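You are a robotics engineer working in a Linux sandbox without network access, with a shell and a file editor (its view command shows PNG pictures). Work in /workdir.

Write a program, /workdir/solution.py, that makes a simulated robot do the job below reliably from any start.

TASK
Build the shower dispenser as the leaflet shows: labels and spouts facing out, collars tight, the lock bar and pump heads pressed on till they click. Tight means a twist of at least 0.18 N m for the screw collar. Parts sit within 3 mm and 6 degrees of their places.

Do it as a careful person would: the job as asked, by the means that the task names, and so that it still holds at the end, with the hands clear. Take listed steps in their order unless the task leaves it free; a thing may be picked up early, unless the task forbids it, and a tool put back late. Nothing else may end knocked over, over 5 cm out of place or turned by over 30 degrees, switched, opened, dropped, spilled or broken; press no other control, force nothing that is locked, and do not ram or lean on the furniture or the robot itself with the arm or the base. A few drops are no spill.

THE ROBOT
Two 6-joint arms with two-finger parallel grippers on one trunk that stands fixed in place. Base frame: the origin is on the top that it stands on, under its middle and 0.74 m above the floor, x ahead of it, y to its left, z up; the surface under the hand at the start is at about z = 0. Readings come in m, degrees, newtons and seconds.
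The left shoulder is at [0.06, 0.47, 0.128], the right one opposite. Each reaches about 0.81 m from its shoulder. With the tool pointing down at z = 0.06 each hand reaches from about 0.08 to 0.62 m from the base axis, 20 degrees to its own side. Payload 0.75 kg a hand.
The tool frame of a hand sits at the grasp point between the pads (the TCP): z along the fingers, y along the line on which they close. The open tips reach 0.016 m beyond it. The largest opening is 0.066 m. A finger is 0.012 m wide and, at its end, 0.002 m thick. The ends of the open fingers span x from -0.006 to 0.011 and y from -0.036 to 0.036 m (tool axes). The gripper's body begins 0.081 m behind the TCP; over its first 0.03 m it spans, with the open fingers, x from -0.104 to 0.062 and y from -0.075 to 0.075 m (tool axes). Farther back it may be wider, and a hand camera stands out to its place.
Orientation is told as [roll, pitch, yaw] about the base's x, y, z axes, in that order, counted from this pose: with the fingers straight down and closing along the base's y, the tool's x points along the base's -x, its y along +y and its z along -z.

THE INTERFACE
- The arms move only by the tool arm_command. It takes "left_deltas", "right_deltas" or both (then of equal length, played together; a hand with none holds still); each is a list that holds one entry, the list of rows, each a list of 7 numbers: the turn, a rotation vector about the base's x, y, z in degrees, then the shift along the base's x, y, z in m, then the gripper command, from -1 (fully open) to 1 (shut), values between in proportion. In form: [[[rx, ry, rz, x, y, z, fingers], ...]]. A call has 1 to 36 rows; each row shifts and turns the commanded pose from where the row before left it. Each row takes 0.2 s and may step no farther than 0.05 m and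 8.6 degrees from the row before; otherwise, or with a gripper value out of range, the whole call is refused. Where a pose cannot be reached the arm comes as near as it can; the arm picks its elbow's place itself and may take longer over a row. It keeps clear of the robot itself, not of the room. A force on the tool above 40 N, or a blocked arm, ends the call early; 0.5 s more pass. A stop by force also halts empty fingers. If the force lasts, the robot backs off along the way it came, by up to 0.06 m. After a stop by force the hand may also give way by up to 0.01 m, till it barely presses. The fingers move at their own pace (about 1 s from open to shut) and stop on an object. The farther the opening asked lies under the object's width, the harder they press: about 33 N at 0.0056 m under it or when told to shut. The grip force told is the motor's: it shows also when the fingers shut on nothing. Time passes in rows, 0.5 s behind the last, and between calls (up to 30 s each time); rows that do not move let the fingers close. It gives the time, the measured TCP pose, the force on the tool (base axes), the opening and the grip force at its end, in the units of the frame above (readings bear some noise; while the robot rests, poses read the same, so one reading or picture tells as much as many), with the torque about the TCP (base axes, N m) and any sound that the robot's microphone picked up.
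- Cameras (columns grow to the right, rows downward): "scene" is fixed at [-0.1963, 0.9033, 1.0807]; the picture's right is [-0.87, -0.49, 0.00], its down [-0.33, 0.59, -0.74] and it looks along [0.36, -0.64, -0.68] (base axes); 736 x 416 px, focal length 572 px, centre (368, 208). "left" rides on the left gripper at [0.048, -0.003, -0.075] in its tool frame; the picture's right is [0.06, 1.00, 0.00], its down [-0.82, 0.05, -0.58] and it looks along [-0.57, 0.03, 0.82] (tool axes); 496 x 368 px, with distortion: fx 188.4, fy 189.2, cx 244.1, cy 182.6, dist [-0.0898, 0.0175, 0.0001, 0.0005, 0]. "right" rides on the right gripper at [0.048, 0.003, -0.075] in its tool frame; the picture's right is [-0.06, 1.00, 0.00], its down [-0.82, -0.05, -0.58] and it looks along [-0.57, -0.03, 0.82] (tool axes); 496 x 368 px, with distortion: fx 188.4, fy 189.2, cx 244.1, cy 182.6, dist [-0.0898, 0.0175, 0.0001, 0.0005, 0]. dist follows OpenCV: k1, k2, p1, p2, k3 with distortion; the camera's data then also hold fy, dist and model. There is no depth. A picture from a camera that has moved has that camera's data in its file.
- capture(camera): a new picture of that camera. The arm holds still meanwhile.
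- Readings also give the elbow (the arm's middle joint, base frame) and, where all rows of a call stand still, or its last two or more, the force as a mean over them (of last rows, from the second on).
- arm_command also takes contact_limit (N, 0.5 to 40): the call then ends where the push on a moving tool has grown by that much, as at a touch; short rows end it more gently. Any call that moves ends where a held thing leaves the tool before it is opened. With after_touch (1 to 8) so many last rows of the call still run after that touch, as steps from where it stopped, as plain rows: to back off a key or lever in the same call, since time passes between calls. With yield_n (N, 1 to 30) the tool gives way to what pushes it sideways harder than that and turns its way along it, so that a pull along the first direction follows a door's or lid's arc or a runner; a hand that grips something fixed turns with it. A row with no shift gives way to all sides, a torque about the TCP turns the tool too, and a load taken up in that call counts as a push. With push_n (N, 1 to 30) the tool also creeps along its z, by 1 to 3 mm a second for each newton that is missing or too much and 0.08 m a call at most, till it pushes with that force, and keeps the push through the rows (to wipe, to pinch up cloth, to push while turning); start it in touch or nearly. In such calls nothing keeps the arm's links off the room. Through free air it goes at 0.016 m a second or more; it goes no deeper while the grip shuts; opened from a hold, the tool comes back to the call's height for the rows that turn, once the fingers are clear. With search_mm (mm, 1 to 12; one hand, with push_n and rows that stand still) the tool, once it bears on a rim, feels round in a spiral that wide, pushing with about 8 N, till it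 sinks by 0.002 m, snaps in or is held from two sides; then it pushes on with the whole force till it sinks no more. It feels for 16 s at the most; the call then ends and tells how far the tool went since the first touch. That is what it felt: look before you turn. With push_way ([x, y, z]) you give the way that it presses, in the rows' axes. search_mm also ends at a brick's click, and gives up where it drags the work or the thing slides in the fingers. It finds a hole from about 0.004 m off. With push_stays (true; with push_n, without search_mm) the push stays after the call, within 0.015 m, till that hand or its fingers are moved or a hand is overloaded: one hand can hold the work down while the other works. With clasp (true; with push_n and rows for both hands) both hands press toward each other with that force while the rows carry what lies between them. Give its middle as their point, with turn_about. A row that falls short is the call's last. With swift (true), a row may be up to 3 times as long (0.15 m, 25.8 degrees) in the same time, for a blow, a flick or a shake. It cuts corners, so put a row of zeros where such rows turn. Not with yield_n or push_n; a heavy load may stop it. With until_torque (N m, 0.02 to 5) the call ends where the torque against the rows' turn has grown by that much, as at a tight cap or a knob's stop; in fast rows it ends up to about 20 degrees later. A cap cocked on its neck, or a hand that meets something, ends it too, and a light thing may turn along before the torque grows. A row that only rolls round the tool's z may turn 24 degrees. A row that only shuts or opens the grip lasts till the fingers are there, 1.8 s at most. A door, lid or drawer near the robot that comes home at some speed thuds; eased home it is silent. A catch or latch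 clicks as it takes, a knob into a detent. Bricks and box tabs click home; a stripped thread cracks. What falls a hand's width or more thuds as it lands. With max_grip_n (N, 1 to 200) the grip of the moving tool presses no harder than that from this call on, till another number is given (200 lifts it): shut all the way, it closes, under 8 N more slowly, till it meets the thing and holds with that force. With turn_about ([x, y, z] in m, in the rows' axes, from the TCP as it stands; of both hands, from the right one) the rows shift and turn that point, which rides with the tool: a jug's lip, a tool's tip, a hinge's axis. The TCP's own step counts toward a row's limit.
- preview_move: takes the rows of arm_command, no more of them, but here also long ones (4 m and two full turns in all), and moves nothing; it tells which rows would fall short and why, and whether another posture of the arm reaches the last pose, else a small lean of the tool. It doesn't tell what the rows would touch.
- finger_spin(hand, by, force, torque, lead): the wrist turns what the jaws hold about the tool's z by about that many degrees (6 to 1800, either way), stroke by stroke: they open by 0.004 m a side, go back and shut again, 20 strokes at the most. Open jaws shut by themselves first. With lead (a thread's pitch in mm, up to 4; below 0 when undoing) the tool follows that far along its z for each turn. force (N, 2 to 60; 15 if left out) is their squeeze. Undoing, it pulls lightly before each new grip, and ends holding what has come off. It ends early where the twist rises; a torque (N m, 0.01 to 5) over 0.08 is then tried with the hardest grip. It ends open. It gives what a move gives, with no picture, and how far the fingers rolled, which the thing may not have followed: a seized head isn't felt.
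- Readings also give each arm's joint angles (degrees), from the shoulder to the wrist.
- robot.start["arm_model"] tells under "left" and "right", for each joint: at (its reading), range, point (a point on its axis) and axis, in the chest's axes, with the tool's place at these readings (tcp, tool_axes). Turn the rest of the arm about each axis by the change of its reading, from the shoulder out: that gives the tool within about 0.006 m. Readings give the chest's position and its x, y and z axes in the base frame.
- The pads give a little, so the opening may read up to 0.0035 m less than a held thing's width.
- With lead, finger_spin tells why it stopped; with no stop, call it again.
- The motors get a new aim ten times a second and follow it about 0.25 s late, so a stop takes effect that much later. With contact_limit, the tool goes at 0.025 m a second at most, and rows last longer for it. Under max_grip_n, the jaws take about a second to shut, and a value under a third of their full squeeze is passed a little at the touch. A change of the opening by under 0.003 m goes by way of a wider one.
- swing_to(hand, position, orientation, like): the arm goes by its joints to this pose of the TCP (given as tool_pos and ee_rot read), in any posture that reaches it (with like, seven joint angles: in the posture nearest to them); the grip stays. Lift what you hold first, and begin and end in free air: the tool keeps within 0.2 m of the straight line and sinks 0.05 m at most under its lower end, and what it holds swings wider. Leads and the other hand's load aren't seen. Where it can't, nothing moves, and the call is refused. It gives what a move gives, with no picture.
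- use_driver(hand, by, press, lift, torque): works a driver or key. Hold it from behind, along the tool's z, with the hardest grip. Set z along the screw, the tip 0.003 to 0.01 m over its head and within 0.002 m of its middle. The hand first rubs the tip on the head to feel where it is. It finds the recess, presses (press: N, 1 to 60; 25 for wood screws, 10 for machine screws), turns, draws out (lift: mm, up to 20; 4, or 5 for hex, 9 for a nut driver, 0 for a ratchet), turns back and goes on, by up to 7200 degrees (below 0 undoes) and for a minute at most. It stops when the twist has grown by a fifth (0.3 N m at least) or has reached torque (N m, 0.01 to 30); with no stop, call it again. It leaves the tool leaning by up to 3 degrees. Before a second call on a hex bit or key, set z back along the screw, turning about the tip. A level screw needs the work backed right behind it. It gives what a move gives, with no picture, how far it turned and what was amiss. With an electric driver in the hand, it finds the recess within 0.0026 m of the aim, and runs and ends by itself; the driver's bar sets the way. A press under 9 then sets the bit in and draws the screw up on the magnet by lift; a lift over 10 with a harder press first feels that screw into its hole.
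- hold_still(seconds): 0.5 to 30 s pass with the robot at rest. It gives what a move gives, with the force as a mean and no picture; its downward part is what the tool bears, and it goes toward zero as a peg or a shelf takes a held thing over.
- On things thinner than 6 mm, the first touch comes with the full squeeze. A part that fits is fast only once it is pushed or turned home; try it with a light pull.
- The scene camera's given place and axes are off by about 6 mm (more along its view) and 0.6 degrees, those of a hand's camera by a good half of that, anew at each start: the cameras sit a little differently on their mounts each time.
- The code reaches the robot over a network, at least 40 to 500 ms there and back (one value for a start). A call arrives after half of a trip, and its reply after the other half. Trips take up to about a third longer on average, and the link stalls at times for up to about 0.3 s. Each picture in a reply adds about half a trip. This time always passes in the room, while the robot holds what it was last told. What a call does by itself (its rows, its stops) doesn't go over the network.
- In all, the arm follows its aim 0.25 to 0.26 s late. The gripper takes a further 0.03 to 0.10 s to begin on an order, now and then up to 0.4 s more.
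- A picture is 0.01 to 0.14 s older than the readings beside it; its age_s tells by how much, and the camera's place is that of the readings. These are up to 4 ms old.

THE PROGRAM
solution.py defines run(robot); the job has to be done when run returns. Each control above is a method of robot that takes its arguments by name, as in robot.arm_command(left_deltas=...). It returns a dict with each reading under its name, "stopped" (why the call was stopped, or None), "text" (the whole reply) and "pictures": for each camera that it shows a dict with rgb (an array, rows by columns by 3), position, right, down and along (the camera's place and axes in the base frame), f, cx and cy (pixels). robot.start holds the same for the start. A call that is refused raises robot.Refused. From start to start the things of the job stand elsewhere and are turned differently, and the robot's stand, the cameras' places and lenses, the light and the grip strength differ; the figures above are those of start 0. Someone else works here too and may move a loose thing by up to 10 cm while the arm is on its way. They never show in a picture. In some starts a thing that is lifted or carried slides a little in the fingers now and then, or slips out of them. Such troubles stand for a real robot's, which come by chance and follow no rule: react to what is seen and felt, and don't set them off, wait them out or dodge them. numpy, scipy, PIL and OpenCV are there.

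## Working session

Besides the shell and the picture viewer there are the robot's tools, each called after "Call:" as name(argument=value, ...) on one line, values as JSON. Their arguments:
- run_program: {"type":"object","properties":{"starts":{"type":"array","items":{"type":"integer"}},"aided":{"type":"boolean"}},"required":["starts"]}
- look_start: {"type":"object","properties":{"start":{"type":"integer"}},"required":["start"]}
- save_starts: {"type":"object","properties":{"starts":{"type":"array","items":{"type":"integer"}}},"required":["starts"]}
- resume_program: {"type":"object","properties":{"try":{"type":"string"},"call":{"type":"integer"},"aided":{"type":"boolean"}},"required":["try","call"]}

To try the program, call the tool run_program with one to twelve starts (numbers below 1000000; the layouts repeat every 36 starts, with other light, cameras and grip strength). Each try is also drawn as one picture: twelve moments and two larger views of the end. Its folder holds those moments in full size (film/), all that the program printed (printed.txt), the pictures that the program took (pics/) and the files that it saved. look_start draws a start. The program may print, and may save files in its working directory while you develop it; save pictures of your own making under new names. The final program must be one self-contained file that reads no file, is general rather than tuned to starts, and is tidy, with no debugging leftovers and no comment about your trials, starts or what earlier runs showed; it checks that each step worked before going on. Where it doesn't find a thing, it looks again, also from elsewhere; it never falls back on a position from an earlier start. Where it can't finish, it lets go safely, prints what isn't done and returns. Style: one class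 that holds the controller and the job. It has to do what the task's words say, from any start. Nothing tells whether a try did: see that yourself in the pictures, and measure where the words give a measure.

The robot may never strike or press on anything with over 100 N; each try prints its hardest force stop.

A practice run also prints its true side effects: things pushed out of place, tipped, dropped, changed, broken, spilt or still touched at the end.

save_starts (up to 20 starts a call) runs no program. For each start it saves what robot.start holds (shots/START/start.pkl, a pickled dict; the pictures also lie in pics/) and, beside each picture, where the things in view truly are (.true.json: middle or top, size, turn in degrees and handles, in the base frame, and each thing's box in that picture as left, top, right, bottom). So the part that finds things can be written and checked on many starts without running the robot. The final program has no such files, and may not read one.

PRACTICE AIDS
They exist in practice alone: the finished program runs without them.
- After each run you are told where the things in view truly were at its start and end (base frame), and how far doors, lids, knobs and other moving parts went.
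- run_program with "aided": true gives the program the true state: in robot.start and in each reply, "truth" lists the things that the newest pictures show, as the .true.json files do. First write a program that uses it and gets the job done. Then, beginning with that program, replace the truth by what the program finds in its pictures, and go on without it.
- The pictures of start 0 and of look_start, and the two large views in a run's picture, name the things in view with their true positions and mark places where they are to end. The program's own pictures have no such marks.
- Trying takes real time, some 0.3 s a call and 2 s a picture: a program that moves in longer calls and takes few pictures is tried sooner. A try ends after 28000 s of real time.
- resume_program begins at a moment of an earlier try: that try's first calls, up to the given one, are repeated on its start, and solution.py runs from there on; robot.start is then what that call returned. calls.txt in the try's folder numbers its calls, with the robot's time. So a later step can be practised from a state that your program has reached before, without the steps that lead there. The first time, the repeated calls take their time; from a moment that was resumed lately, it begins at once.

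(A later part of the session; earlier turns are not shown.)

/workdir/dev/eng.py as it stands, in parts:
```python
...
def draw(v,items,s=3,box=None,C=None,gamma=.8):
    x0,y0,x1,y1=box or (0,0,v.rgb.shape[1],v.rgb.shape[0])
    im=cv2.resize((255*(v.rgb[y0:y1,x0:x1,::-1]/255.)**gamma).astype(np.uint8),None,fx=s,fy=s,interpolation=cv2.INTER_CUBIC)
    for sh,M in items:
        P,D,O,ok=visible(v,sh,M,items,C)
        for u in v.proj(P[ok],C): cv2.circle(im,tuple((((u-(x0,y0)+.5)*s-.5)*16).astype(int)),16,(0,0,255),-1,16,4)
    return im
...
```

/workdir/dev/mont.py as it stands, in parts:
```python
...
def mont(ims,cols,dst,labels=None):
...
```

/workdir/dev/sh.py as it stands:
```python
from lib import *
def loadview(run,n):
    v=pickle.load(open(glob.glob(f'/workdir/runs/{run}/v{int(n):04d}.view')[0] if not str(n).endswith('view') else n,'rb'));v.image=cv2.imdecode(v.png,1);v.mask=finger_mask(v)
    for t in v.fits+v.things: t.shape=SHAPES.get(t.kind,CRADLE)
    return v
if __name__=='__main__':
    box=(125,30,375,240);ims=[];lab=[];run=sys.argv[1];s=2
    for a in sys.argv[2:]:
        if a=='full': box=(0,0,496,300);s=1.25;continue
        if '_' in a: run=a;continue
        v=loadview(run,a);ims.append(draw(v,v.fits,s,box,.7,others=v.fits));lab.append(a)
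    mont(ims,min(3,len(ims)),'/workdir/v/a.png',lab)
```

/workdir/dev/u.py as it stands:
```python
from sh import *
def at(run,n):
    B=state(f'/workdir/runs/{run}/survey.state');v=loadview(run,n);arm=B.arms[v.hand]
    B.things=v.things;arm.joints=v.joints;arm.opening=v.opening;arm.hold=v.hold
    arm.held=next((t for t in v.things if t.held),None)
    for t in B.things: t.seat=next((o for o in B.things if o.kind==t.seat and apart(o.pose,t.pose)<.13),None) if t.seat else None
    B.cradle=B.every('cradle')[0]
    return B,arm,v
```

Call:
run_program(starts=[1,4,10,17,22,27], aided=true)

```text
start 1: the program ran to its end; ended at 394 s after 187 calls; force stops 0; side effects: none; picture: runs/034_start1/film.png
truly, at the start (base frame, m): orange dispenser bottle middle [0.404, 0.105, 0.071], turned -105.0 degrees; dip tube pump middle [0.395, -0.33, 0.094], turned -90.0 degrees; white dispenser bottle middle [0.363, 0.39, 0.071], turned -141.0 degrees; dip tube pump middle [0.395, -0.39, 0.094], turned -90.0 degrees; green dispenser bottle middle [0.452, -0.107, 0.071], turned -31.0 degrees; dip tube pump middle [0.395, -0.45, 0.094], turned -90.0 degrees; screw collar middle [0.184, -0.038, 0.009], turned 48.0 degrees; pump head middle [0.312, -0.427, 0.011], turned 112.0 degrees; screw collar middle [0.252, -0.502, 0.009], turned -121.0 degrees; pump head middle [0.19, -0.223, 0.011], turned 171.0 degrees; screw collar middle [0.371, -0.146, 0.009], turned 125.0 degrees; pump head middle [0.424, -0.191, 0.011], turned 180.0 degrees; lock bar middle [0.264, 0.357, 0.014], turned 97.0 degrees; leaflet middle [0.629, -0.147, 0.133], turned -89.0 degrees
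truly, at the end (base frame, m): orange dispenser bottle middle [0.301, -0.033, 0.079], turned -90.0 degrees; white dispenser bottle middle [0.3, -0.099, 0.079], turned -90.0 degrees; green dispenser bottle middle [0.452, -0.107, 0.071], turned -31.0 degrees; screw collar middle [0.184, -0.038, 0.009], turned 48.0 degrees; pump head middle [0.312, -0.427, 0.011], turned 112.0 degrees; screw collar middle [0.252, -0.502, 0.009], turned -121.0 degrees; pump head middle [0.19, -0.223, 0.011], turned 171.0 degrees; screw collar middle [0.371, -0.146, 0.009], turned 125.0 degrees; pump head middle [0.424, -0.191, 0.011], turned 180.0 degrees; lock bar middle [0.264, 0.357, 0.014], turned 97.0 degrees; leaflet middle [0.629, -0.147, 0.133], turned -89.0 degrees
Setback: toppled
bottle done

start 4: the program crashed; ended at 756 s after 307 calls; force stops 0; side effects: none; picture: runs/034_start4/film.png
truly, at the start (base frame, m): orange dispenser bottle middle [0.259, 0.149, 0.071], turned -122.0 degrees; dip tube pump middle [0.345, -0.38, 0.094], turned -90.0 degrees; white dispenser bottle middle [0.151, -0.007, 0.071], turned -25.0 degrees; dip tube pump middle [0.345, -0.44, 0.094], turned -90.0 degrees; green dispenser bottle middle [0.368, -0.047, 0.071], turned 66.0 degrees; dip tube pump middle [0.345, -0.5, 0.094], turned -90.0 degrees; screw collar middle [0.353, -0.32, 0.009], turned -155.0 degrees; pump head middle [0.386, -0.131, 0.011], turned -98.0 degrees; screw collar middle [0.424, -0.293, 0.009], turned -101.0 degrees; pump head middle [0.124, -0.125, 0.011], turned -178.0 degrees; screw collar middle [0.197, -0.625, 0.009], turned -88.0 degrees; pump head middle [0.351, -0.201, 0.011], turned -120.0 degrees; lock bar middle [0.189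, 0.288, 0.014], turned -9.0 degrees; leaflet middle [0.576, -0.19, 0.133], turned -88.0 degrees
truly, at the end (base frame, m): orange dispenser bottle middle [0.251, -0.083, 0.079], turned -90.0 degrees; dip tube pump middle [0.345, -0.38, 0.094], turned -90.0 degrees; white dispenser bottle middle [0.251, -0.149, 0.079], turned -90.0 degrees; dip tube pump middle [0.345, -0.44, 0.094], turned -90.0 degrees; green dispenser bottle middle [0.111, -0.046, 0.071], turned 151.0 degrees; dip tube pump middle [0.345, -0.5, 0.094], turned -90.0 degrees; screw collar middle [0.353, -0.32, 0.009], turned -155.0 degrees; pump head middle [0.386, -0.131, 0.011], turned -98.0 degrees; screw collar middle [0.424, -0.293, 0.009], turned -101.0 degrees; pump head middle [0.124, -0.125, 0.011], turned -178.0 degrees; screw collar middle [0.197, -0.625, 0.009], turned -88.0 degrees; pump head middle [0.351, -0.201, 0.011], turned -120.0 degrees; lock bar middle [0.189, 0.288, 0.014], turned -9.0 degrees; leaflet middle [0.576, -0.19, 0.133], turned -88.0 degrees
Setback: the white slid in the fingers
Setback: toppled
Setback: the green is not where it was put
Setback: the green was not found
Traceback (most recent call last):
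  File "solution.py", line 1993, in traced
    try: step()
         ~~~~^^
  File "solution.py", line 2024, in fit_bottle
    super().fit_bottle(bay)
    ~~~~~~~~~~~~~~~~~~^^^^^
  File "solution.py", line 1786, in fit_bottle
    bottle = self.install(bay, bay)
  File "solution.py", line 1770, in install
    self.seek(kind)
    ~~~~~~~~~^^^^^^
  File "solution.py", line 1426, in seek
    raise Setback(f"the {kind} was not found")
<run_path>.Setback: the green was not found

During handling of the above exception, another exception occurred:

Traceback (most recent call last):
  File "solution.py", line 2028, in run
    try: B.build()
         ~~~~~~~^^
  File "solution.py", line 1906, in build
    while steps and self.insist(steps[0][1]):
                    ~~~~~~~~~~~^^^^^^^^^^^^^
  File "solution.py", line 1998, in insist
    return super().insist(traced,*a)
           ~~~~~~~~~~~~~~^^^^^^^^^^^
  File "solution.py", line 1892, in insist
    step()
    ~~~~^^
  File "solution.py", line 1996, in traced
    if s.nf>=2 or s.reading['clock']>2400: s.save('end');raise RuntimeError('dev abort')
                                                         ^^^^^^^^^^^^^^^^^^^^^^^^^^^^^^^
RuntimeError: dev abort

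start 10: the program crashed; ended at 867 s after 303 calls; force stops 0; side effects: none; picture: runs/034_start10/film.png
truly, at the start (base frame, m): orange dispenser bottle middle [0.43, 0.123, 0.071], turned -145.0 degrees; dip tube pump middle [0.395, -0.23, 0.094], turned -90.0 degrees; white dispenser bottle middle [0.088, 0.147, 0.071], turned 179.0 degrees; dip tube pump middle [0.395, -0.29, 0.094], turned -90.0 degrees; green dispenser bottle middle [0.137, -0.006, 0.071], turned -157.0 degrees; dip tube pump middle [0.395, -0.35, 0.094], turned -90.0 degrees; screw collar middle [0.216, -0.055, 0.009], turned -73.0 degrees; pump head middle [0.425, -0.041, 0.011], turned 75.0 degrees; screw collar middle [0.199, -0.373, 0.009], turned -20.0 degrees; pump head middle [0.314, -0.211, 0.011], turned 161.0 degrees; screw collar middle [0.126, -0.191, 0.009], turned -61.0 degrees; pump head middle [0.379, -0.128, 0.011], turned 180.0 degrees; lock bar middle [0.167, 0.317, 0.006], turned -19.0 degrees; leaflet middle [0.604, 0.034, 0.133], turned -84.0 degrees
truly, at the end (base frame, m): orange dispenser bottle middle [0.301, 0.067, 0.079], turned -90.0 degrees; dip tube pump middle [0.395, -0.23, 0.094], turned -90.0 degrees; white dispenser bottle middle [0.301, -0.001, 0.079], turned -90.0 degrees; dip tube pump middle [0.395, -0.29, 0.094], turned -90.0 degrees; green dispenser bottle middle [0.083, -0.104, 0.071], turned -31.0 degrees; dip tube pump middle [0.395, -0.35, 0.094], turned -90.0 degrees; screw collar middle [0.216, -0.055, 0.009], turned -73.0 degrees; pump head middle [0.425, -0.041, 0.011], turned 75.0 degrees; screw collar middle [0.199, -0.373, 0.009], turned -20.0 degrees; pump head middle [0.314, -0.211, 0.011], turned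 161.0 degrees; screw collar middle [0.126, -0.191, 0.009], turned -61.0 degrees; pump head middle [0.379, -0.128, 0.011], turned 180.0 degrees; lock bar middle [0.167, 0.317, 0.006], turned -19.0 degrees
Setback: toppled
Setback: the green is not where it was put
Setback: the green was not found
Traceback (most recent call last):
  File "solution.py", line 1993, in traced
    try: step()
         ~~~~^^
  File "solution.py", line 2024, in fit_bottle
    super().fit_bottle(bay)
    ~~~~~~~~~~~~~~~~~~^^^^^
  File "solution.py", line 1786, in fit_bottle
    bottle = self.install(bay, bay)
  File "solution.py", line 1770, in install
    self.seek(kind)
    ~~~~~~~~~^^^^^^
  File "solution.py", line 1426, in seek
    raise Setback(f"the {kind} was not found")
<run_path>.Setback: the green was not found

During handling of the above exception, another exception occurred:

Traceback (most recent call last):
  File "solution.py", line 2028, in run
    try: B.build()
         ~~~~~~~^^
  File "solution.py", line 1906, in build
    while steps and self.insist(steps[0][1]):
                    ~~~~~~~~~~~^^^^^^^^^^^^^
  File "solution.py", line 1998, in insist
    return super().insist(traced,*a)
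           ~~~~~~~~~~~~~~^^^^^^^^^^^
  File "solution.py", line 1892, in insist
    step()
    ~~~~^^
  File "solution.py", line 1996, in traced
    if s.nf>=2 or s.reading['clock']>2400: s.save('end');raise RuntimeError('dev abort')
                                                         ^^^^^^^^^^^^^^^^^^^^^^^^^^^^^^^
RuntimeError: dev abort

start 17: the program ran to its end; ended at 632 s after 320 calls; force stops 0; side effects: none; picture: runs/034_start17/film.png
truly, at the start (base frame, m): orange dispenser bottle middle [0.03, 0.218, 0.071], turned 1.0 degrees; dip tube pump middle [0.395, -0.13, 0.094], turned -90.0 degrees; white dispenser bottle middle [0.366, 0.297, 0.071], turned 67.0 degrees; dip tube pump middle [0.395, -0.19, 0.094], turned -90.0 degrees; green dispenser bottle middle [0.33, 0.46, 0.071], turned 84.0 degrees; dip tube pump middle [0.395, -0.25, 0.094], turned -90.0 degrees; screw collar middle [0.208, 0.146, 0.009], turned 89.0 degrees; pump head middle [0.389, 0.038, 0.011], turned 37.0 degrees; screw collar middle [0.071, 0.112, 0.009], turned -41.0 degrees; pump head middle [0.214, 0.05, 0.011], turned 113.0 degrees; screw collar middle [0.139, 0.043, 0.009], turned 26.0 degrees; pump head middle [0.174, -0.179, 0.011], turned -22.0 degrees; lock bar middle [0.481, 0.193, 0.003], turned 82.0 degrees; leaflet middle [0.662, 0.201, 0.133], turned -90.0 degrees
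truly, at the end (base frame, m): orange dispenser bottle middle [0.3, 0.168, 0.079], turned -90.0 degrees; dip tube pump middle [0.395, -0.13, 0.094], turned -90.0 degrees; white dispenser bottle middle [0.301, 0.1, 0.079], turned -90.0 degrees; dip tube pump middle [0.395, -0.19, 0.094], turned -90.0 degrees; green dispenser bottle middle [0.295, -0.268, 0.071], turned -178.0 degrees; dip tube pump middle [0.395, -0.25, 0.094], turned -90.0 degrees; screw collar middle [0.208, 0.146, 0.009], turned 89.0 degrees; pump head middle [0.389, 0.038, 0.011], turned 37.0 degrees; screw collar middle [0.071, 0.112, 0.009], turned -41.0 degrees; pump head middle [0.214, 0.05, 0.011], turned 113.0 degrees; screw collar middle [0.139, 0.043, 0.009], turned 26.0 degrees; pump head middle [0.182, -0.166, 0.011], turned -105.0 degrees; lock bar middle [0.481, 0.193, 0.003], turned 82.0 degrees
Setback: toppled
Setback: the green is not where it was
Setback: the green sits badly in the fingers
Setback: the green is not where it was put
Setback: the green sits badly in the fingers
Setback: the green slipped out of the fingers
Setback: the green is not where it was
Setback: the green is not where it was put
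Not done: the green bottle, the orange bottle's pump, the white bottle's pump, the green bottle's pump, the orange bottle's collar, the white bottle's collar, the green bottle's collar, the lock bar, the orange bottle's pump head, the white bottle's pump head, the green bottle's pump head

start 22: the program crashed; ended at 493 s after 236 calls; force stops 0; side effects: none; picture: runs/034_start22/film.png
truly, at the start (base frame, m): orange dispenser bottle middle [0.303, 0.63, 0.071], turned -105.0 degrees; dip tube pump middle [0.395, -0.13, 0.094], turned -90.0 degrees; white dispenser bottle middle [0.452, 0.371, 0.071], turned 104.0 degrees; dip tube pump middle [0.395, -0.19, 0.094], turned -90.0 degrees; green dispenser bottle middle [0.443, 0.145, 0.071], turned -46.0 degrees; dip tube pump middle [0.395, -0.25, 0.094], turned -90.0 degrees; screw collar middle [0.17, -0.284, 0.009], turned -171.0 degrees; pump head middle [0.189, 0.195, 0.011], turned -2.0 degrees; screw collar middle [0.235, -0.058, 0.009], turned 143.0 degrees; pump head middle [0.055, -0.245, 0.011], turned 109.0 degrees; screw collar middle [0.364, -0.372, 0.009], turned 131.0 degrees; pump head middle [0.043, -0.114, 0.011], turned 45.0 degrees; lock bar middle [0.174, 0.299, 0.013], turned -175.0 degrees; leaflet middle [0.639, 0.165, 0.133], turned -91.0 degrees
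truly, at the end (base frame, m): orange dispenser bottle middle [0.3, 0.168, 0.079], turned -90.0 degrees; dip tube pump middle [0.395, -0.13, 0.094], turned -90.0 degrees; white dispenser bottle middle [0.3, 0.099, 0.079], turned -90.0 degrees; dip tube pump middle [0.395, -0.19, 0.094], turned -90.0 degrees; green dispenser bottle middle [0.395, 0.367, 0.071], turned 122.0 degrees; dip tube pump middle [0.395, -0.25, 0.094], turned -90.0 degrees; screw collar middle [0.17, -0.284, 0.009], turned -171.0 degrees; pump head middle [0.189, 0.195, 0.011], turned -2.0 degrees; screw collar middle [0.235, -0.058, 0.009], turned 143.0 degrees; pump head middle [0.055, -0.245, 0.011], turned 109.0 degrees; screw collar middle [0.364, -0.372, 0.009], turned 131.0 degrees; pump head middle [0.043, -0.114, 0.011], turned 45.0 degrees; lock bar middle [0.174, 0.299, 0.013], turned -175.0 degrees
Setback: toppled
Setback: the green bottle's label was not found
Traceback (most recent call last):
  File "solution.py", line 1993, in traced
    try: step()
         ~~~~^^
  File "solution.py", line 2024, in fit_bottle
    super().fit_bottle(bay)
    ~~~~~~~~~~~~~~~~~~^^^^^
  File "solution.py", line 1786, in fit_bottle
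    bottle = self.install(bay, bay)
  File "solution.py", line 1770, in install
    self.seek(kind)
    ~~~~~~~~~^^^^^^
  File "solution.py", line 1426, in seek
    raise Setback(f"the {kind} was not found")
<run_path>.Setback: the green was not found

During handling of the above exception, another exception occurred:

Traceback (most recent call last):
  File "solution.py", line 2028, in run
    try: B.build()
         ~~~~~~~^^
  File "solution.py", line 1906, in build
    while steps and self.insist(steps[0][1]):
                    ~~~~~~~~~~~^^^^^^^^^^^^^
  File "solution.py", line 1998, in insist
    return super().insist(traced,*a)
           ~~~~~~~~~~~~~~^^^^^^^^^^^
  File "solution.py", line 1892, in insist
    step()
    ~~~~^^
  File "solution.py", line 1996, in traced
    if s.nf>=2 or s.reading['clock']>2400: s.save('end');raise RuntimeError('dev abort')
                                                         ^^^^^^^^^^^^^^^^^^^^^^^^^^^^^^^
RuntimeError: dev abort

start 27: the program ran to its end; ended at 220 s after 111 calls; force stops 0; side effects: none; picture: runs/034_start27/film.png
truly, at the start (base frame, m): orange dispenser bottle middle [0.398, 0.345, 0.071], turned -31.0 degrees; dip tube pump middle [0.395, -0.33, 0.094], turned -90.0 degrees; white dispenser bottle middle [0.275, 0.386, 0.071], turned -27.0 degrees; dip tube pump middle [0.395, -0.39, 0.094], turned -90.0 degrees; green dispenser bottle middle [0.399, -0.013, 0.071], turned 60.0 degrees; dip tube pump middle [0.395, -0.45, 0.094], turned -90.0 degrees; screw collar middle [0.442, -0.136, 0.009], turned -5.0 degrees; pump head middle [0.215, -0.531, 0.011], turned -96.0 degrees; screw collar middle [0.195, -0.142, 0.009], turned 12.0 degrees; pump head middle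 [0.24, -0.34, 0.011], turned -149.0 degrees; screw collar middle [0.303, -0.405, 0.009], turned 49.0 degrees; pump head middle [0.39, -0.091, 0.011], turned -5.0 degrees; lock bar middle [0.175, 0.186, 0.011], turned -28.0 degrees; leaflet middle [0.61, -0.109, 0.133], turned -96.0 degrees
truly, at the end (base frame, m): orange dispenser bottle middle [0.301, -0.033, 0.079], turned -90.0 degrees; dip tube pump middle [0.395, -0.33, 0.094], turned -90.0 degrees; white dispenser bottle middle [0.275, 0.386, 0.071], turned -27.0 degrees; dip tube pump middle [0.395, -0.39, 0.094], turned -90.0 degrees; green dispenser bottle middle [0.399, -0.013, 0.071], turned 60.0 degrees; dip tube pump middle [0.395, -0.45, 0.094], turned -90.0 degrees; screw collar middle [0.442, -0.136, 0.009], turned -5.0 degrees; pump head middle [0.215, -0.531, 0.011], turned -96.0 degrees; screw collar middle [0.195, -0.142, 0.009], turned 12.0 degrees; pump head middle [0.24, -0.34, 0.011], turned -149.0 degrees; screw collar middle [0.303, -0.405, 0.009], turned 49.0 degrees; pump head middle [0.39, -0.091, 0.011], turned -5.0 degrees; lock bar middle [0.175, 0.186, 0.011], turned -28.0 degrees
Setback: toppled
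bottle done
```

```bash
cd /workdir/runs; for s in 4 10 22 17; do echo == $s; sed -n '/TOPPLED/,$p' 034_start$s/log.txt | grep -v 'look_at seek' | cut -c1-170 | head -42; done
```

```text
== 4
170 TOPPLED green
170 SETBACK toppled 283.6
176 add green [442.7 -48.5  25.1] -18 90 m0.66/74 T [0.394, -0.032, 0.025] y70 t90 z0.0
176 MOVE green left 15.1 l60 y360 z70.0 l60 y360 z70.0 RELAY [109.8 -42.5   0. ] t 295
179 sight/reach_for green m0.71/34 [ 0.   0.1 -0.2] [ 0.1 -0.4  0.3] T [0.394, -0.032, 0.025] y70 t90 z0.0 25.4
181 sight/reach_for green m0.89/25 [-0.  0.  0.] [ 0.3 -0.4  0.5] T [0.394, -0.032, 0.025] y70 t90 z0.0 25.9
184 lower (2.3 11.5) (1.8 -5.5) [ 0.1 -1.7  1.6]
187 shut 49.1 33.1
189 held green m1.00/18 [ 0.  -0.   0.1] [-0.3  0.1  0.1] T [0.396, -0.031, 0.048] y71 t90 z0.022 48.3
196 held green m0.89/18 [-0.2  0.1 -0. ] [-0.3 -0.4 -0.1] T [0.125, -0.018, 0.09] y151 t180 z0.019 38.3
200 lower (3.1 21.2) (2.3 21.1) [ 1.4 -7.   8.6]
204 sight/confirm green m0.38/28 [-0.  -0.  -0.8] [ 0.5 -2.2  0. ] T [0.111, -0.046, 0.071] y151 t180 z0.0 0.0
204 look_at confirm
208 sight/confirm green m0.30/70 [-0.   0.   0.5] [-0.  -2.8  0.1] T [0.111, -0.046, 0.071] y151 t180 z0.0 0.1
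208 SETBACK the green is not where it was put 361.0
254 SETBACK the green was not found 507.1
307 SETBACK the green was not found 755.2
307 saved end t 755 cpu 252 MB 357
== 10
153 TOPPLED green
153 SETBACK toppled 343.3
158 add green [207.6  41.8  24.9] -34 90 m0.62/64 T [0.158, 0.021, 0.025] y-154 t90 z0.0
158 MOVE green right 63.1 l-90 y180 z70.0 l-90 y180 z70.0 RELAY [214.4   4.3  24.9] t 350
161 sight/reach_for green m0.68/37 [-0.   0.1  0.6] [-0.9 -0.5  0.6] T [0.158, 0.021, 0.025] y-154 t90 z0.0 25.5
163 sight/reach_for green m0.65/34 [-0.  0.  0.] [ 0.3 -0.   0.2] T [0.158, 0.021, 0.025] y-154 t90 z0.0 25.7
166 lower (0.5 8.3) (0.4 -1.8) [0.5 1.7 2.7]
167 shut 48.8 33.7
169 held green m0.73/26 [0.  0.1 0.1] [-0.2 -0.1 -0.1] T [0.158, 0.02, 0.055] y158 t90 z0.03 55.3
171 held green m0.85/26 [-0.2 -0.8  0. ] [ 0.3 -0.2  1.6] T [0.202, 0.01, 0.067] y122 t89 z0.041 69.9
177 lower (0.3 13.6) (2.0 4.4) [ 0.5  1.2 12.7]
181 sight/confirm green m0.67/36 [ 0.   0.1 -0.7] [0.6 0.4 0.3] T [0.164, 0.023, 0.025] y161 t90 z0.0 25.2
181 MOVE green right 17.2 l90 y360 z70.0 l90 y360 z70.0 RELAY [  83.5 -108.1    0. ] t 399
185 sight/reach_for green m1.00/25 [0.  0.  0.2] [ 1.  -0.1  0. ] T [0.164, 0.023, 0.025] y161 t90 z0.0 25.3
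187 sight/reach_for green m0.92/25 [0.  0.1 0. ] [ 0.2 -0.1  0.2] T [0.164, 0.023, 0.025] y161 t90 z0.0 25.5
190 lower (0.9 8.3) (0.8 -2.0) [0.3 2.1 2.9]
191 shut 48.9 33.3
193 held green m1.00/19 [0.2 0.1 0.2] [ 0.1  0.  -0. ] T [0.164, 0.025, 0.056] y-120 t90 z0.031 56.9
197 held green m0.95/19 [ 0.1 -0.3 -0.1] [0.2 0.  0.2] T [0.112, -0.11, 0.098] y-31 t180 z0.027 45.6
201 lower (3.2 20.6) (2.6 20.3) [-1.4 -0.3 16.8]
205 sight/confirm green m0.46/13 [ 0.   0.  -0.1] [ 2.9 -1.5 -0. ] T [0.083, -0.104, 0.071] y-31 t180 z0.0 -0.0
205 look_at confirm
208 sight/confirm green m0.26/70 [-0.  -0.  -1.1] [-3.6  1.1  0. ] T [0.083, -0.104, 0.071] y-31 t180 z0.0 0.0
208 SETBACK the green is not where it was put 462.1
258 SETBACK the green was not found 633.6
303 SETBACK the green was not found 865.6
303 saved end t 866 cpu 242 MB 357
== 22
155 TOPPLED green
155 SETBACK toppled 283.1
160 add green [428.  237.1  25.4] 83 90 m0.84/59 T [0.424, 0.182, 0.025] y80 t90 z0.0
160 MOVE green left 8.5 l60 y360 z85.0 l60 y360 z85.0 RELAY [393.8 372.1   0. ] t 289
163 sight/reach_for green m0.65/36 [-0.1 -0.  -0.6] [ 1.2 -0.6  0.2] T [0.424, 0.182, 0.025] y80 t90 z0.0 25.5
165 sight/reach_for green m0.78/31 [ 0.  0. -0.] [-0.2  0.2 -0.2] T [0.424, 0.182, 0.025] y80 t90 z0.0 25.3
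168 lower (1.7 11.8) (0.9 0.4) [ 1.1 -1.5  3.4]
169 shut 48.7 33.1
171 held green m0.79/19 [-0.2  0.1 -0.3] [ 0.4 -0.3 -0.7] T [0.423, 0.18, 0.054] y99 t90 z0.029 53.5
175 held green m0.81/20 [-0.1 -0.  -0. ] [ 0.   0.  -0.1] T [0.376, 0.396, 0.096] y122 t180 z0.025 44.3
179 lower (2.9 21.0) (2.9 20.9) [ 2.3 -1.6 17.4]
183 sight/confirm green m0.69/43 [  0.    0.1 -15.8] [-1.6 -0.7  0.4] T [0.395, 0.367, 0.071] y122 t180 z0.0 0.4
183 look_at face
186 look_at face
188 look_at face
190 look_at face
192 SETBACK the green bottle's label was not found 347.9
236 SETBACK the green was not found 492.9
236 saved end t 493 cpu 118 MB 358
== 17
157 TOPPLED green
157 SETBACK toppled 302.1
162 add green [369.3 544.1  25.4] -39 90 m0.71/66 T [0.37, 0.49, 0.025] y-98 t90 z0.0
162 MOVE green left 8.3 l50 y360 z85.0 l50 y360 z85.0 RELAY [126.4 199.4   0. ] t 310
165 sight/reach_for green m0.05/40 [-0.   0.  -0.1] [ 3.1 -0.1  0.1] T [0.381, 0.434, 0.025] y-29 t90 z0.0 25.5
165 SETBACK the green is not where it was 325.2
173 add green [383.6 491.6  24.2] -91 89 m0.83/87 T [0.381, 0.434, 0.025] y-29 t90 z0.0
173 MOVE green left 9.2 l50 y360 z85.0 l50 y360 z85.0 RELAY [143.7 -85.5   0. ] t 340
176 sight/reach_for green m0.62/40 [ 0.1 -0.   1. ] [-1.3 -1.1 -0.2] T [0.381, 0.434, 0.025] y-29 t90 z0.0 24.0
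178 sight/reach_for green m0.56/40 [ 0.  -0.  -0.1] [ 0.2 -0.3 -0. ] T [0.381, 0.434, 0.025] y-29 t90 z0.0 23.9
181 lower (0.4 10.2) (0.2 -0.7) [ 0.4 -1.5  2.1]
182 shut 49.1 24.4
184 held green m0.75/23 [ 1.6 -0.2  0. ] [-0.7 -4.1  1.1] T [0.381, 0.434, 0.055] y-109 t90 z0.029 54.5
189 held green m0.25/24 [-0.3 -0.  -0.1] [ 0.1 -0.2  0.1] T [0.17, -0.07, 0.07] y-141 t156 z-0.006 40.2
191 held green m0.21/23 [ 0.  -0.1 -0.1] [0.5 0.2 0.1] T [0.17, -0.069, 0.083] y-140 t155 z0.008 53.8
191 SETBACK the green sits badly in the fingers 379.1
194 held green m0.29/22 [0.5 0.5 0.2] [0.3 1.8 3.9] T [0.186, -0.057, 0.071] y-121 t156 z-0.004 45.0
196 held green m0.31/23 [0.3 0.2 0.1] [0.3 1.6 3.7] T [0.186, -0.058, 0.084] y-121 t155 z0.01 58.6
209 lower (14.4 38.3) (2.3 -0.7) [-1.5  1.7  4.7]
213 sight/confirm green m0.22/31 [0.  0.  0.2] [0.4 1.5 0.2] T [0.187, -0.052, 0.025] y-121 t90 z0.0 0.2
213 look_at confirm
216 sight/confirm green m0.27/80 [0.  0.1 0.6] [-0.5 -0.2 -0. ] T [0.187, -0.052, 0.025] y-121 t90 z0.0 -0.0
221 add green [ 144.5 -112.    25.6] -151 90 m0.88/61 T [0.187, -0.052, 0.025] y-121 t90 z0.0
221 MOVE green right 14.1 l90 y360 z85.0 l90 y360 z85.0 RELAY [ 99.  -68.5   0. ] t 433
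225 sight/reach_for green m0.98/23 [-0.   0.   0.2] [1.  0.9 0. ] T [0.187, -0.052, 0.025] y-121 t90 z0.0 25.7
227 sight/reach_for green m0.95/21 [-0.  0.  0.] [-0.3  0.1 -0. ] T [0.187, -0.052, 0.025] y-121 t90 z0.0 25.6
230 lower (4.6 7.3) (2.4 0.3) [1.6 0.8 2.8]
234 shut 49.0 24.9
236 held green m1.00/18 [ 2.4 -1.6 -0.3] [-0.7  0.1 -4.9] T [0.191, -0.053, 0.052] y60 t87 z0.023 48.8
241 held green m0.31/15 [-0.4  0.6  0. ] [-1.1 -0.8 -8. ] T [0.127, -0.064, 0.136] y59 t88 z0.108 33.6
243 held green m0.46/28 [ -1.3  -0.9 -16.8] [ 0.5 -1.7 -0.1] T [0.127, -0.066, 0.15] y56 t88 z0.123 56.1
243 SETBACK the green sits badly in the fingers 481.0
246   # arm_command {'stopped': 'stopped in row 30 (right hand): the held thing left the tool'}
255 add green [ 163.5 -245.3   25.8] 118 89 m0.70/68 T [0.128, -0.186, 0.025] y35 t90 z0.0
255 MOVE green right 10.7 l60 y360 z70.0 l60 y360 z70.0 RELAY [ 269.2 -316.6    0. ] t 508
258 sight/reach_for green m0.72/36 [ 0.  0. -0.] [-1.3  2.  -0.1] T [0.128, -0.186, 0.025] y35 t90 z0.0 25.7
260 sight/reach_for green m0.60/34 [-0.  0. -0.] [ 0.1  0.  -0.3] T [0.128, -0.186, 0.025] y35 t90 z0.0 25.4
263 lower (1.4 11.0) (0.3 -0.8) [0.  0.5 2.4]
264 shut 49.0 25.3
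266 held green m0.99/19 [-0.5 -0.4 -0.1] [-1.3  1.6 -0.7] T [0.127, -0.186, 0.054] y34 t90 z0.029 53.8
270 held green m1.00/19 [-0.1 -0.   0. ] [-0.1 -0.1  0.1] T [0.263, -0.343, 0.115] y-20 t1 z0.044 46.6
276 lower (0.9 15.4) (1.5 4.8) [-2.4 -1.5  8.3]
```

```bash
cd /workdir; grep -n "def bottle_shape" -A32 src/b_shape.py; grep -n "^def shape" -A14 src/b_shape.py; grep -n "def hidden_by" -A14 src/b_shape.py; sed -n 1,140p src/c_vis.py; for s in 1 27; do sed -n '/TOPPLED/,$p' runs/034_start$s/log.txt | cut -c1-150 | head -5; done
```

```text
104:def bottle_shape(colour):
105-    """Origin: the middle of its foot. The label is on its -x face."""
106-    inner = BOTTLE_HALF - 0.005
107-    edges = [rod((x, y, 0.01), (x, y, 0.118), 0.005, 10) for x in (-inner, inner) for y in (-inner, inner)]
108-    edges += [ring(BOTTLE_TOP, 0.0102, 16, -1), rod((0, 0, 0.127), (0, 0, 0.139), NECK_RADIUS, 2)]
109-    for k in (-1, 1):
110-        edges += [line((-inner, k * BOTTLE_HALF, z), (inner, k * BOTTLE_HALF, z), 5, (0, k, 0)) for z in (0.0027, 0.1217)]
111-        edges += [line((k * BOTTLE_HALF, -inner, z), (k * BOTTLE_HALF, inner, z), 5, (k, 0, 0)) for z in (0.0027, 0.1217)]
112-    solids = [block(BOTTLE_HALF, inner, 0.0027, 0.1217), block(inner, BOTTLE_HALF, 0.0027, 0.1217),
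113-              block(0.0232, 0.0232, 0, 0.1235), cylinder(NECK_RADIUS, 0.12, BOTTLE_TOP - 0.001)]
114-    corners = [-0.02, 0.02]
115-    probes = [(lattice(corners, corners, [0.12]), colour, 2), (lattice(corners, corners, [0.02, 0.07]), colour, 1),
116-              (circle(0.135, 0.008, 3), colour, 0.5), (circle(0.125, 0.048, 8), "not " + colour, 1)]
117-    return shape(edges, solids, probes, [(circle(0.12, 0.018, 5), colour, 2), (lattice([0], [0], [0.02, 0.07]), colour, 1)], np.pi / 2, 6)
118-
119-
120-def fallen_shape(colour):
121-    """What a search tests for a bottle that lies on its side. Origin: under its body's middle. The neck points along x."""
122-    along = np.linspace(-0.054, 0.054, 5)
123-    probes = [(lattice(along, [-0.021, 0.021], [0.045]), colour, 2), (lattice([-0.054, -0.02, 0.072], [0], [0.03]), colour, 1),
124-              (np.r_[lattice(along, [-0.042, 0.042], [0.04]), lattice([-0.076, 0.078], [-0.024, 0.024], [0.04])], "not " + colour, 1.5)]
125-    return shape([], [], probes, [(circle(0.04, 0.021, 8), colour, 1)], 2 * np.pi, 48, places=800)
126-
127-
128-def pump_shape(capped=False):
129-    """Origin: the underside of its flange. capped: as it looks under its tight collar."""
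130-    edges = [rod((0, 0, 0.008), (0, 0, 0.02), 0.0069, 4), ring(0.021, 0.0068, 14),
131-             rod((0, 0, 0.025), (0, 0, 0.038), 0.0038, 3), ring(PUMP_TOP, 0.0027, 8)]
132-    solids = [cylinder(0.0067, 0, 0.0208), cylinder(0.0038, 0, PUMP_TOP - 0.0005), cylinder(0.0133, 0, 0.003),
133-              cylinder(0.0084, -0.026, 0), cylinder(0.0031, TUBE_END, 0)]
134-    if capped:
135-        edges += [ring(0.0065, 0.0073, 14, 1), ring(0.0065, 0.0172, 20)]
136-        solids += [cylinder(0.017, -0.011, 0.0065)]
61:def shape(edges, solids, probes=(), core=None, period=0.0, yaws=1, cell=0.005, places=400):
62-    """probes: (points, colour, weight) that a search tests, at so many yaws, on a grid of this cell;
63-    core: probes that hold at any yaw, and pick so many places; period: the span of the yaws."""
64-    solids = np.array(solids, float).reshape(-1, 7)
65-    hulls = [solid[:3] + solid[3:6] * (np.r_[circle(-1, 1.08, 8), circle(1, 1.08, 8)] if solid[6]
66-                                       else lattice([-1, 1], [-1, 1], [-1, 1])) for solid in solids]
67-    return Record(edges=np.vstack([np.zeros((0, 11)), *edges]), solids=solids, hulls=hulls, probes=probes, core=core,
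68-                  period=period, yaws=yaws, cell=cell, places=places)
69-
70-
71-BAY_PITCH, POST_Y, POST_TOP, PIN_TOP, CRADLE_FLOOR, CRADLE_RIM = 0.068, 0.12, 0.1335, 0.149, 0.007, 0.045
72-
73-
74-def cradle_shape():
75-    edges = [rectangle(0.0396, 0.1347, 0.007, 8, 24)]
255:def hidden_by(solids, eye, points, skin=0.0004):
256-    """Which points a solid hides from the eye."""
257-    start = carry(solids.into, eye[None])
258-    way = carry(solids.into, points) - start
259-    way[np.abs(way) < 1e-9] = 1e-9
260-    half = solids.half - skin
261-    a, b = (-half - start) / way, (half - start) / way
262-    enter, leave = np.minimum(a, b).max(-1), np.maximum(a, b).min(-1)
263-    square, mixed = (way[..., :2] ** 2).sum(-1), (way[..., :2] * start[..., :2]).sum(-1)
264-    root = np.sqrt(np.maximum(mixed ** 2 - square * ((start[..., :2] ** 2).sum(-1) - half[..., 0] ** 2), 0))
265-    enter = np.where(solids.round, np.maximum(enter, (-mixed - root) / square), enter)
266-    leave = np.where(solids.round, np.minimum(leave, (-mixed + root) / square), leave)
267-    return ((enter < leave) & (enter < 1) & (leave > 0)).any(0)


# ---------------------------------------------------------------- pictures

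def project(view, points):
    local = (points - view.pose[:3, 3]) @ view.pose[:3, :3]
    depth = np.maximum(local[..., 2], 1e-3)
    x, y = local[..., 0] / depth, local[..., 1] / depth
    square = np.minimum(x * x + y * y, 6)
    k1, k2, p1, p2 = view.dist[:4]
    gain = 1 + square * (k1 + k2 * square) + 2 * (p1 * y + p2 * x)
    return np.stack([(x * gain + p2 * square) * view.focal[0] + view.centre[0],
                     (y * gain + p1 * square) * view.focal[1] + view.centre[1]], -1)


def read_map(image, pixels):
    """Values of a one-channel map at pixels; its border row stands for all that lies outside."""
    rows, columns = image.shape
    return image[np.clip(pixels[..., 1] + 0.5, 0, rows - 1).astype(np.intp),
                 np.clip(pixels[..., 0] + 0.5, 0, columns - 1).astype(np.intp)]


def paint_hull(view, mask, corners):
    """Marks what a convex body covers in a picture."""
    local = (corners - view.pose[:3, 3]) @ view.pose[:3, :3]
    if (local[:, 2] < 0.003).all():
        return
    if (local[:, 2] < 0.003).any():
        local = between(np.repeat(local, len(local), 0), np.tile(local, (len(local), 1)), 12).reshape(-1, 3)
        local = local[local[:, 2] > 0.003]
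    if len(local) < 3:
        return
    hull = cv2.convexHull((local[:, :2] / local[:, 2:]).astype(np.float32))[:, 0]
    rim = np.swapaxes(between(hull, np.roll(hull, -1, 0), 16), 0, 1).reshape(-1, 2)
    pixels = project(view, carry(view.pose, np.c_[rim, np.ones(len(rim))]))
    cv2.fillPoly(mask, [np.clip(pixels, -5000, 5000).round().astype(np.int32)], 1)


def finger_mask(view):
    """Pixels that the fingers or the picture's border spoil."""
    mask = np.zeros(view.image.shape[:2], np.uint8)
    for side in (-1, 1):
        for corners in FINGER_PARTS:
            paint_hull(view, mask, carry(view.tool, corners * (1, side, 1) + (0, side * view.opening / 2, 0)))
    mask = cv2.dilate(mask, np.ones((5, 5)))
    mask[:3] = mask[-12:] = mask[:, :3] = mask[:, -3:] = 1
    return mask


def cover_mask(view, things):
    """Pixels that the fingers or some known things take up."""
    mask = np.zeros_like(view.mask)
    for thing in things:
        for corners in thing.shape.hulls:
            paint_hull(view, mask, carry(thing.pose, corners))
    return cv2.dilate(mask, np.ones((5, 5))) | view.mask


def log_colours(image):
    return np.log(cv2.GaussianBlur(image.astype(np.float32), (0, 0), 0.8) + 10)


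def table_colour(image):
    """Log colour of the bluish table, from the part of a picture above the fingers."""
    colours = log_colours(image)[:135:2, 40:-40:2].reshape(-1, 3)
    warmth = colours[:, 0] - colours[:, 2]
    return np.median(colours[warmth < np.quantile(warmth, 0.5)], 0)


def ramp(value, low, high):
    return np.clip((value - low) / (high - low), 0, 1)


def colour_maps(image, table):
    """How well each pixel (0 to 255) fits each colour of the job, judged against the table's."""
    red, green, blue = np.moveaxis(log_colours(image) - table.astype(np.float32), -1, 0)
    warmth, greenness = red - blue, green - (red + blue) / 2
    bluish = ramp(warmth, 0.19, 0.09)
    is_green = ramp(greenness, 0.1, 0.2) * ramp(warmth, 0.4, 0.3)
    plain = (1 - bluish) * ramp(warmth, 0.68, 0.55) * (1 - is_green)
    on_table = bluish * (1 - is_green)
    light = green - np.median(green[on_table > 0.5]) if (on_table > 0.5).any() else green
    dark = ramp(light, -0.3, -0.55)
    shine = ramp(light, 0.3, 0.5) * ramp(warmth, 0.68, 0.55) * (1 - is_green)
    maps = dict(table=on_table * (1 - shine), plain=np.maximum(plain, shine), green=is_green, dark=dark * (1 - is_green),
                pale=np.maximum(plain * ramp(light, -0.6, -0.3), shine),
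                wood=ramp(warmth, 0.55, 0.68) * ramp(warmth, 1.45, 1.2), orange=ramp(warmth, 0.7, 1.1))
    return {name: (255 * one).astype(np.uint8) for name, one in maps.items()}


def edge_points(edges, pose, eye):
    """Edge samples in the base frame as seen from the eye: points, directions, outward normals."""
    points, along, outward = carry(pose, edges[:, :3]), edges[:, 3:6] @ pose[:3, :3].T, edges[:, 6:9] @ pose[:3, :3].T
    radius = edges[:, 9:10]
    sight = eye - points
    sight -= along * (sight * along).sum(1, keepdims=True)
    span = np.linalg.norm(sight, axis=1, keepdims=True) + 1e-9
    sideways = np.cross(along, sight / span) * np.sign(radius)
    sine = np.minimum(np.abs(radius) / span, 0.99)
    points = points + np.abs(radius) * (sideways * np.sqrt(1 - sine ** 2) + sight / span * sine)
    return points, along, np.where(radius != 0, sideways, outward)


def trace_edges(view, points, along, outward, contrast, reach):
    """Looks across each edge for the picture's own edge: its offset in pixels, normal and weight."""
    pixels = project(view, points)
    tangent = unit(project(view, points + along * 1e-4) - pixels)
    normal = tangent[:, ::-1] * (-1, 1)
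    normal *= np.where(((project(view, points + outward * 1e-4) - pixels) * normal).sum(1) < 0, -1, 1)[:, None]
    steps = np.arange(-2 * int(reach + 2), 2 * int(reach + 2) + 1) * 0.5
    grid = (pixels[:, None, None] + steps[:, None, None] * normal[:, None, None]
            + np.array([-1.0, 0, 1])[:, None] * tangent[:, None, None]).reshape(len(pixels), -1, 2)
    profile = cv2.remap(view.image.astype(np.float32), grid.astype(np.float32), None, cv2.INTER_CUBIC,
                        borderMode=cv2.BORDER_REPLICATE)
    profile = profile.reshape(len(pixels), len(steps), 3, 3).mean(2)
    slope = (profile[:, 3:] + profile[:, 2:-1] - profile[:, 1:-2] - profile[:, :-3]) / 2
    steps = steps[1:-2] + 0.25
    grey = slope.mean(2)
    strength = np.hypot(np.where(contrast[:, None] == 0, grey, np.maximum(-contrast[:, None] * grey, 0)),
                        2 * np.linalg.norm(slope - grey[..., None], axis=2))
    peak = (strength[:, 1:-1] >= strength[:, :-2]) & (strength[:, 1:-1] > strength[:, 2:])
    merit = peak * np.sqrt(strength[:, 1:-1]) * np.exp(-0.5 * (steps[1:-1] / (0.6 * reach)) ** 2)
    row, best = np.arange(len(pixels)), merit.argmax(1) + 1
    before, at, after = strength[row, best - 1], strength[row, best], strength[row, best + 1]
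    offset = steps[best] + 0.25 * (before - after) / np.minimum(before - 2 * at + after, -1e-6)
    weight = ramp(at, 2, 10) * (np.abs(offset) < reach) * (merit.max(1) > 0)
    return np.clip(offset, -reach, reach), normal, weight


def fit_pose(thing, views, slack, others=(), reaches=(5, 3.5, 2.5, 2, 1.5), prior=None, masked=True):
    """Fits a thing's edges to pictures, within slack (three turns, three shifts) of a prior pose.

    Gives the pose, its covariance, the number of edge samples in view, the share that fit (match) and how
    many more fit than not (proof). For these two, samples that crowd together in a picture count as one.
    """
    edges, pose = thing.shape.edges, thing.pose
    prior = pose if prior is None else prior
    stiffness = np.diag(1 / np.asarray(slack, float) ** 2) if np.ndim(slack) == 1 else np.linalg.inv(slack)
    blockers = gather(others)
    in_view = []
114 TOPPLED white
114 SETBACK toppled 253.9
117 look_at seek
119 look_at seek
121 add white [443.4 405.1  26.3] 158 90 m0.82/105 T [0.385, 0.364, 0.025] y-146 t90 z0.0
74 TOPPLED orange
74 SETBACK toppled 159.9
77 look_at seek
79 add orange [438.9 387.   -0.1] -32 0 m0.95/64 T [0.437, 0.387, 0.071] y-32 t0 z0.0
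79 MOVE orange left 1.0 l10 y285 z134.5 l10 y285 z134.5  t 167
```

```bash
cd /workdir/dev; cat > q14.py <<'E'
from u import *
CASES=[('034_start4',170,176),('034_start10',153,158),('034_start22',155,160),('034_start17',157,162),('034_start17',166,173),('034_start17',217,221),('034_start17',247,255)]
def ns(run,a,b): return [n for n in sorted(int(f[-9:-5]) for f in glob.glob(f'/workdir/runs/{run}/v*.view')) if a<n<=b]
if __name__=='__main__':
    ims=[];lab=[]
    for run,a,b in CASES:
        for n in ns(run,a,b): ims.append(draw(loadview(run,n),[],.75,None,.8));lab.append(f'{run[9:]} {n}')
    mont(ims,4,'/workdir/v/a.png',lab)
E
python3 q14.py
```

```text
(no output)
```

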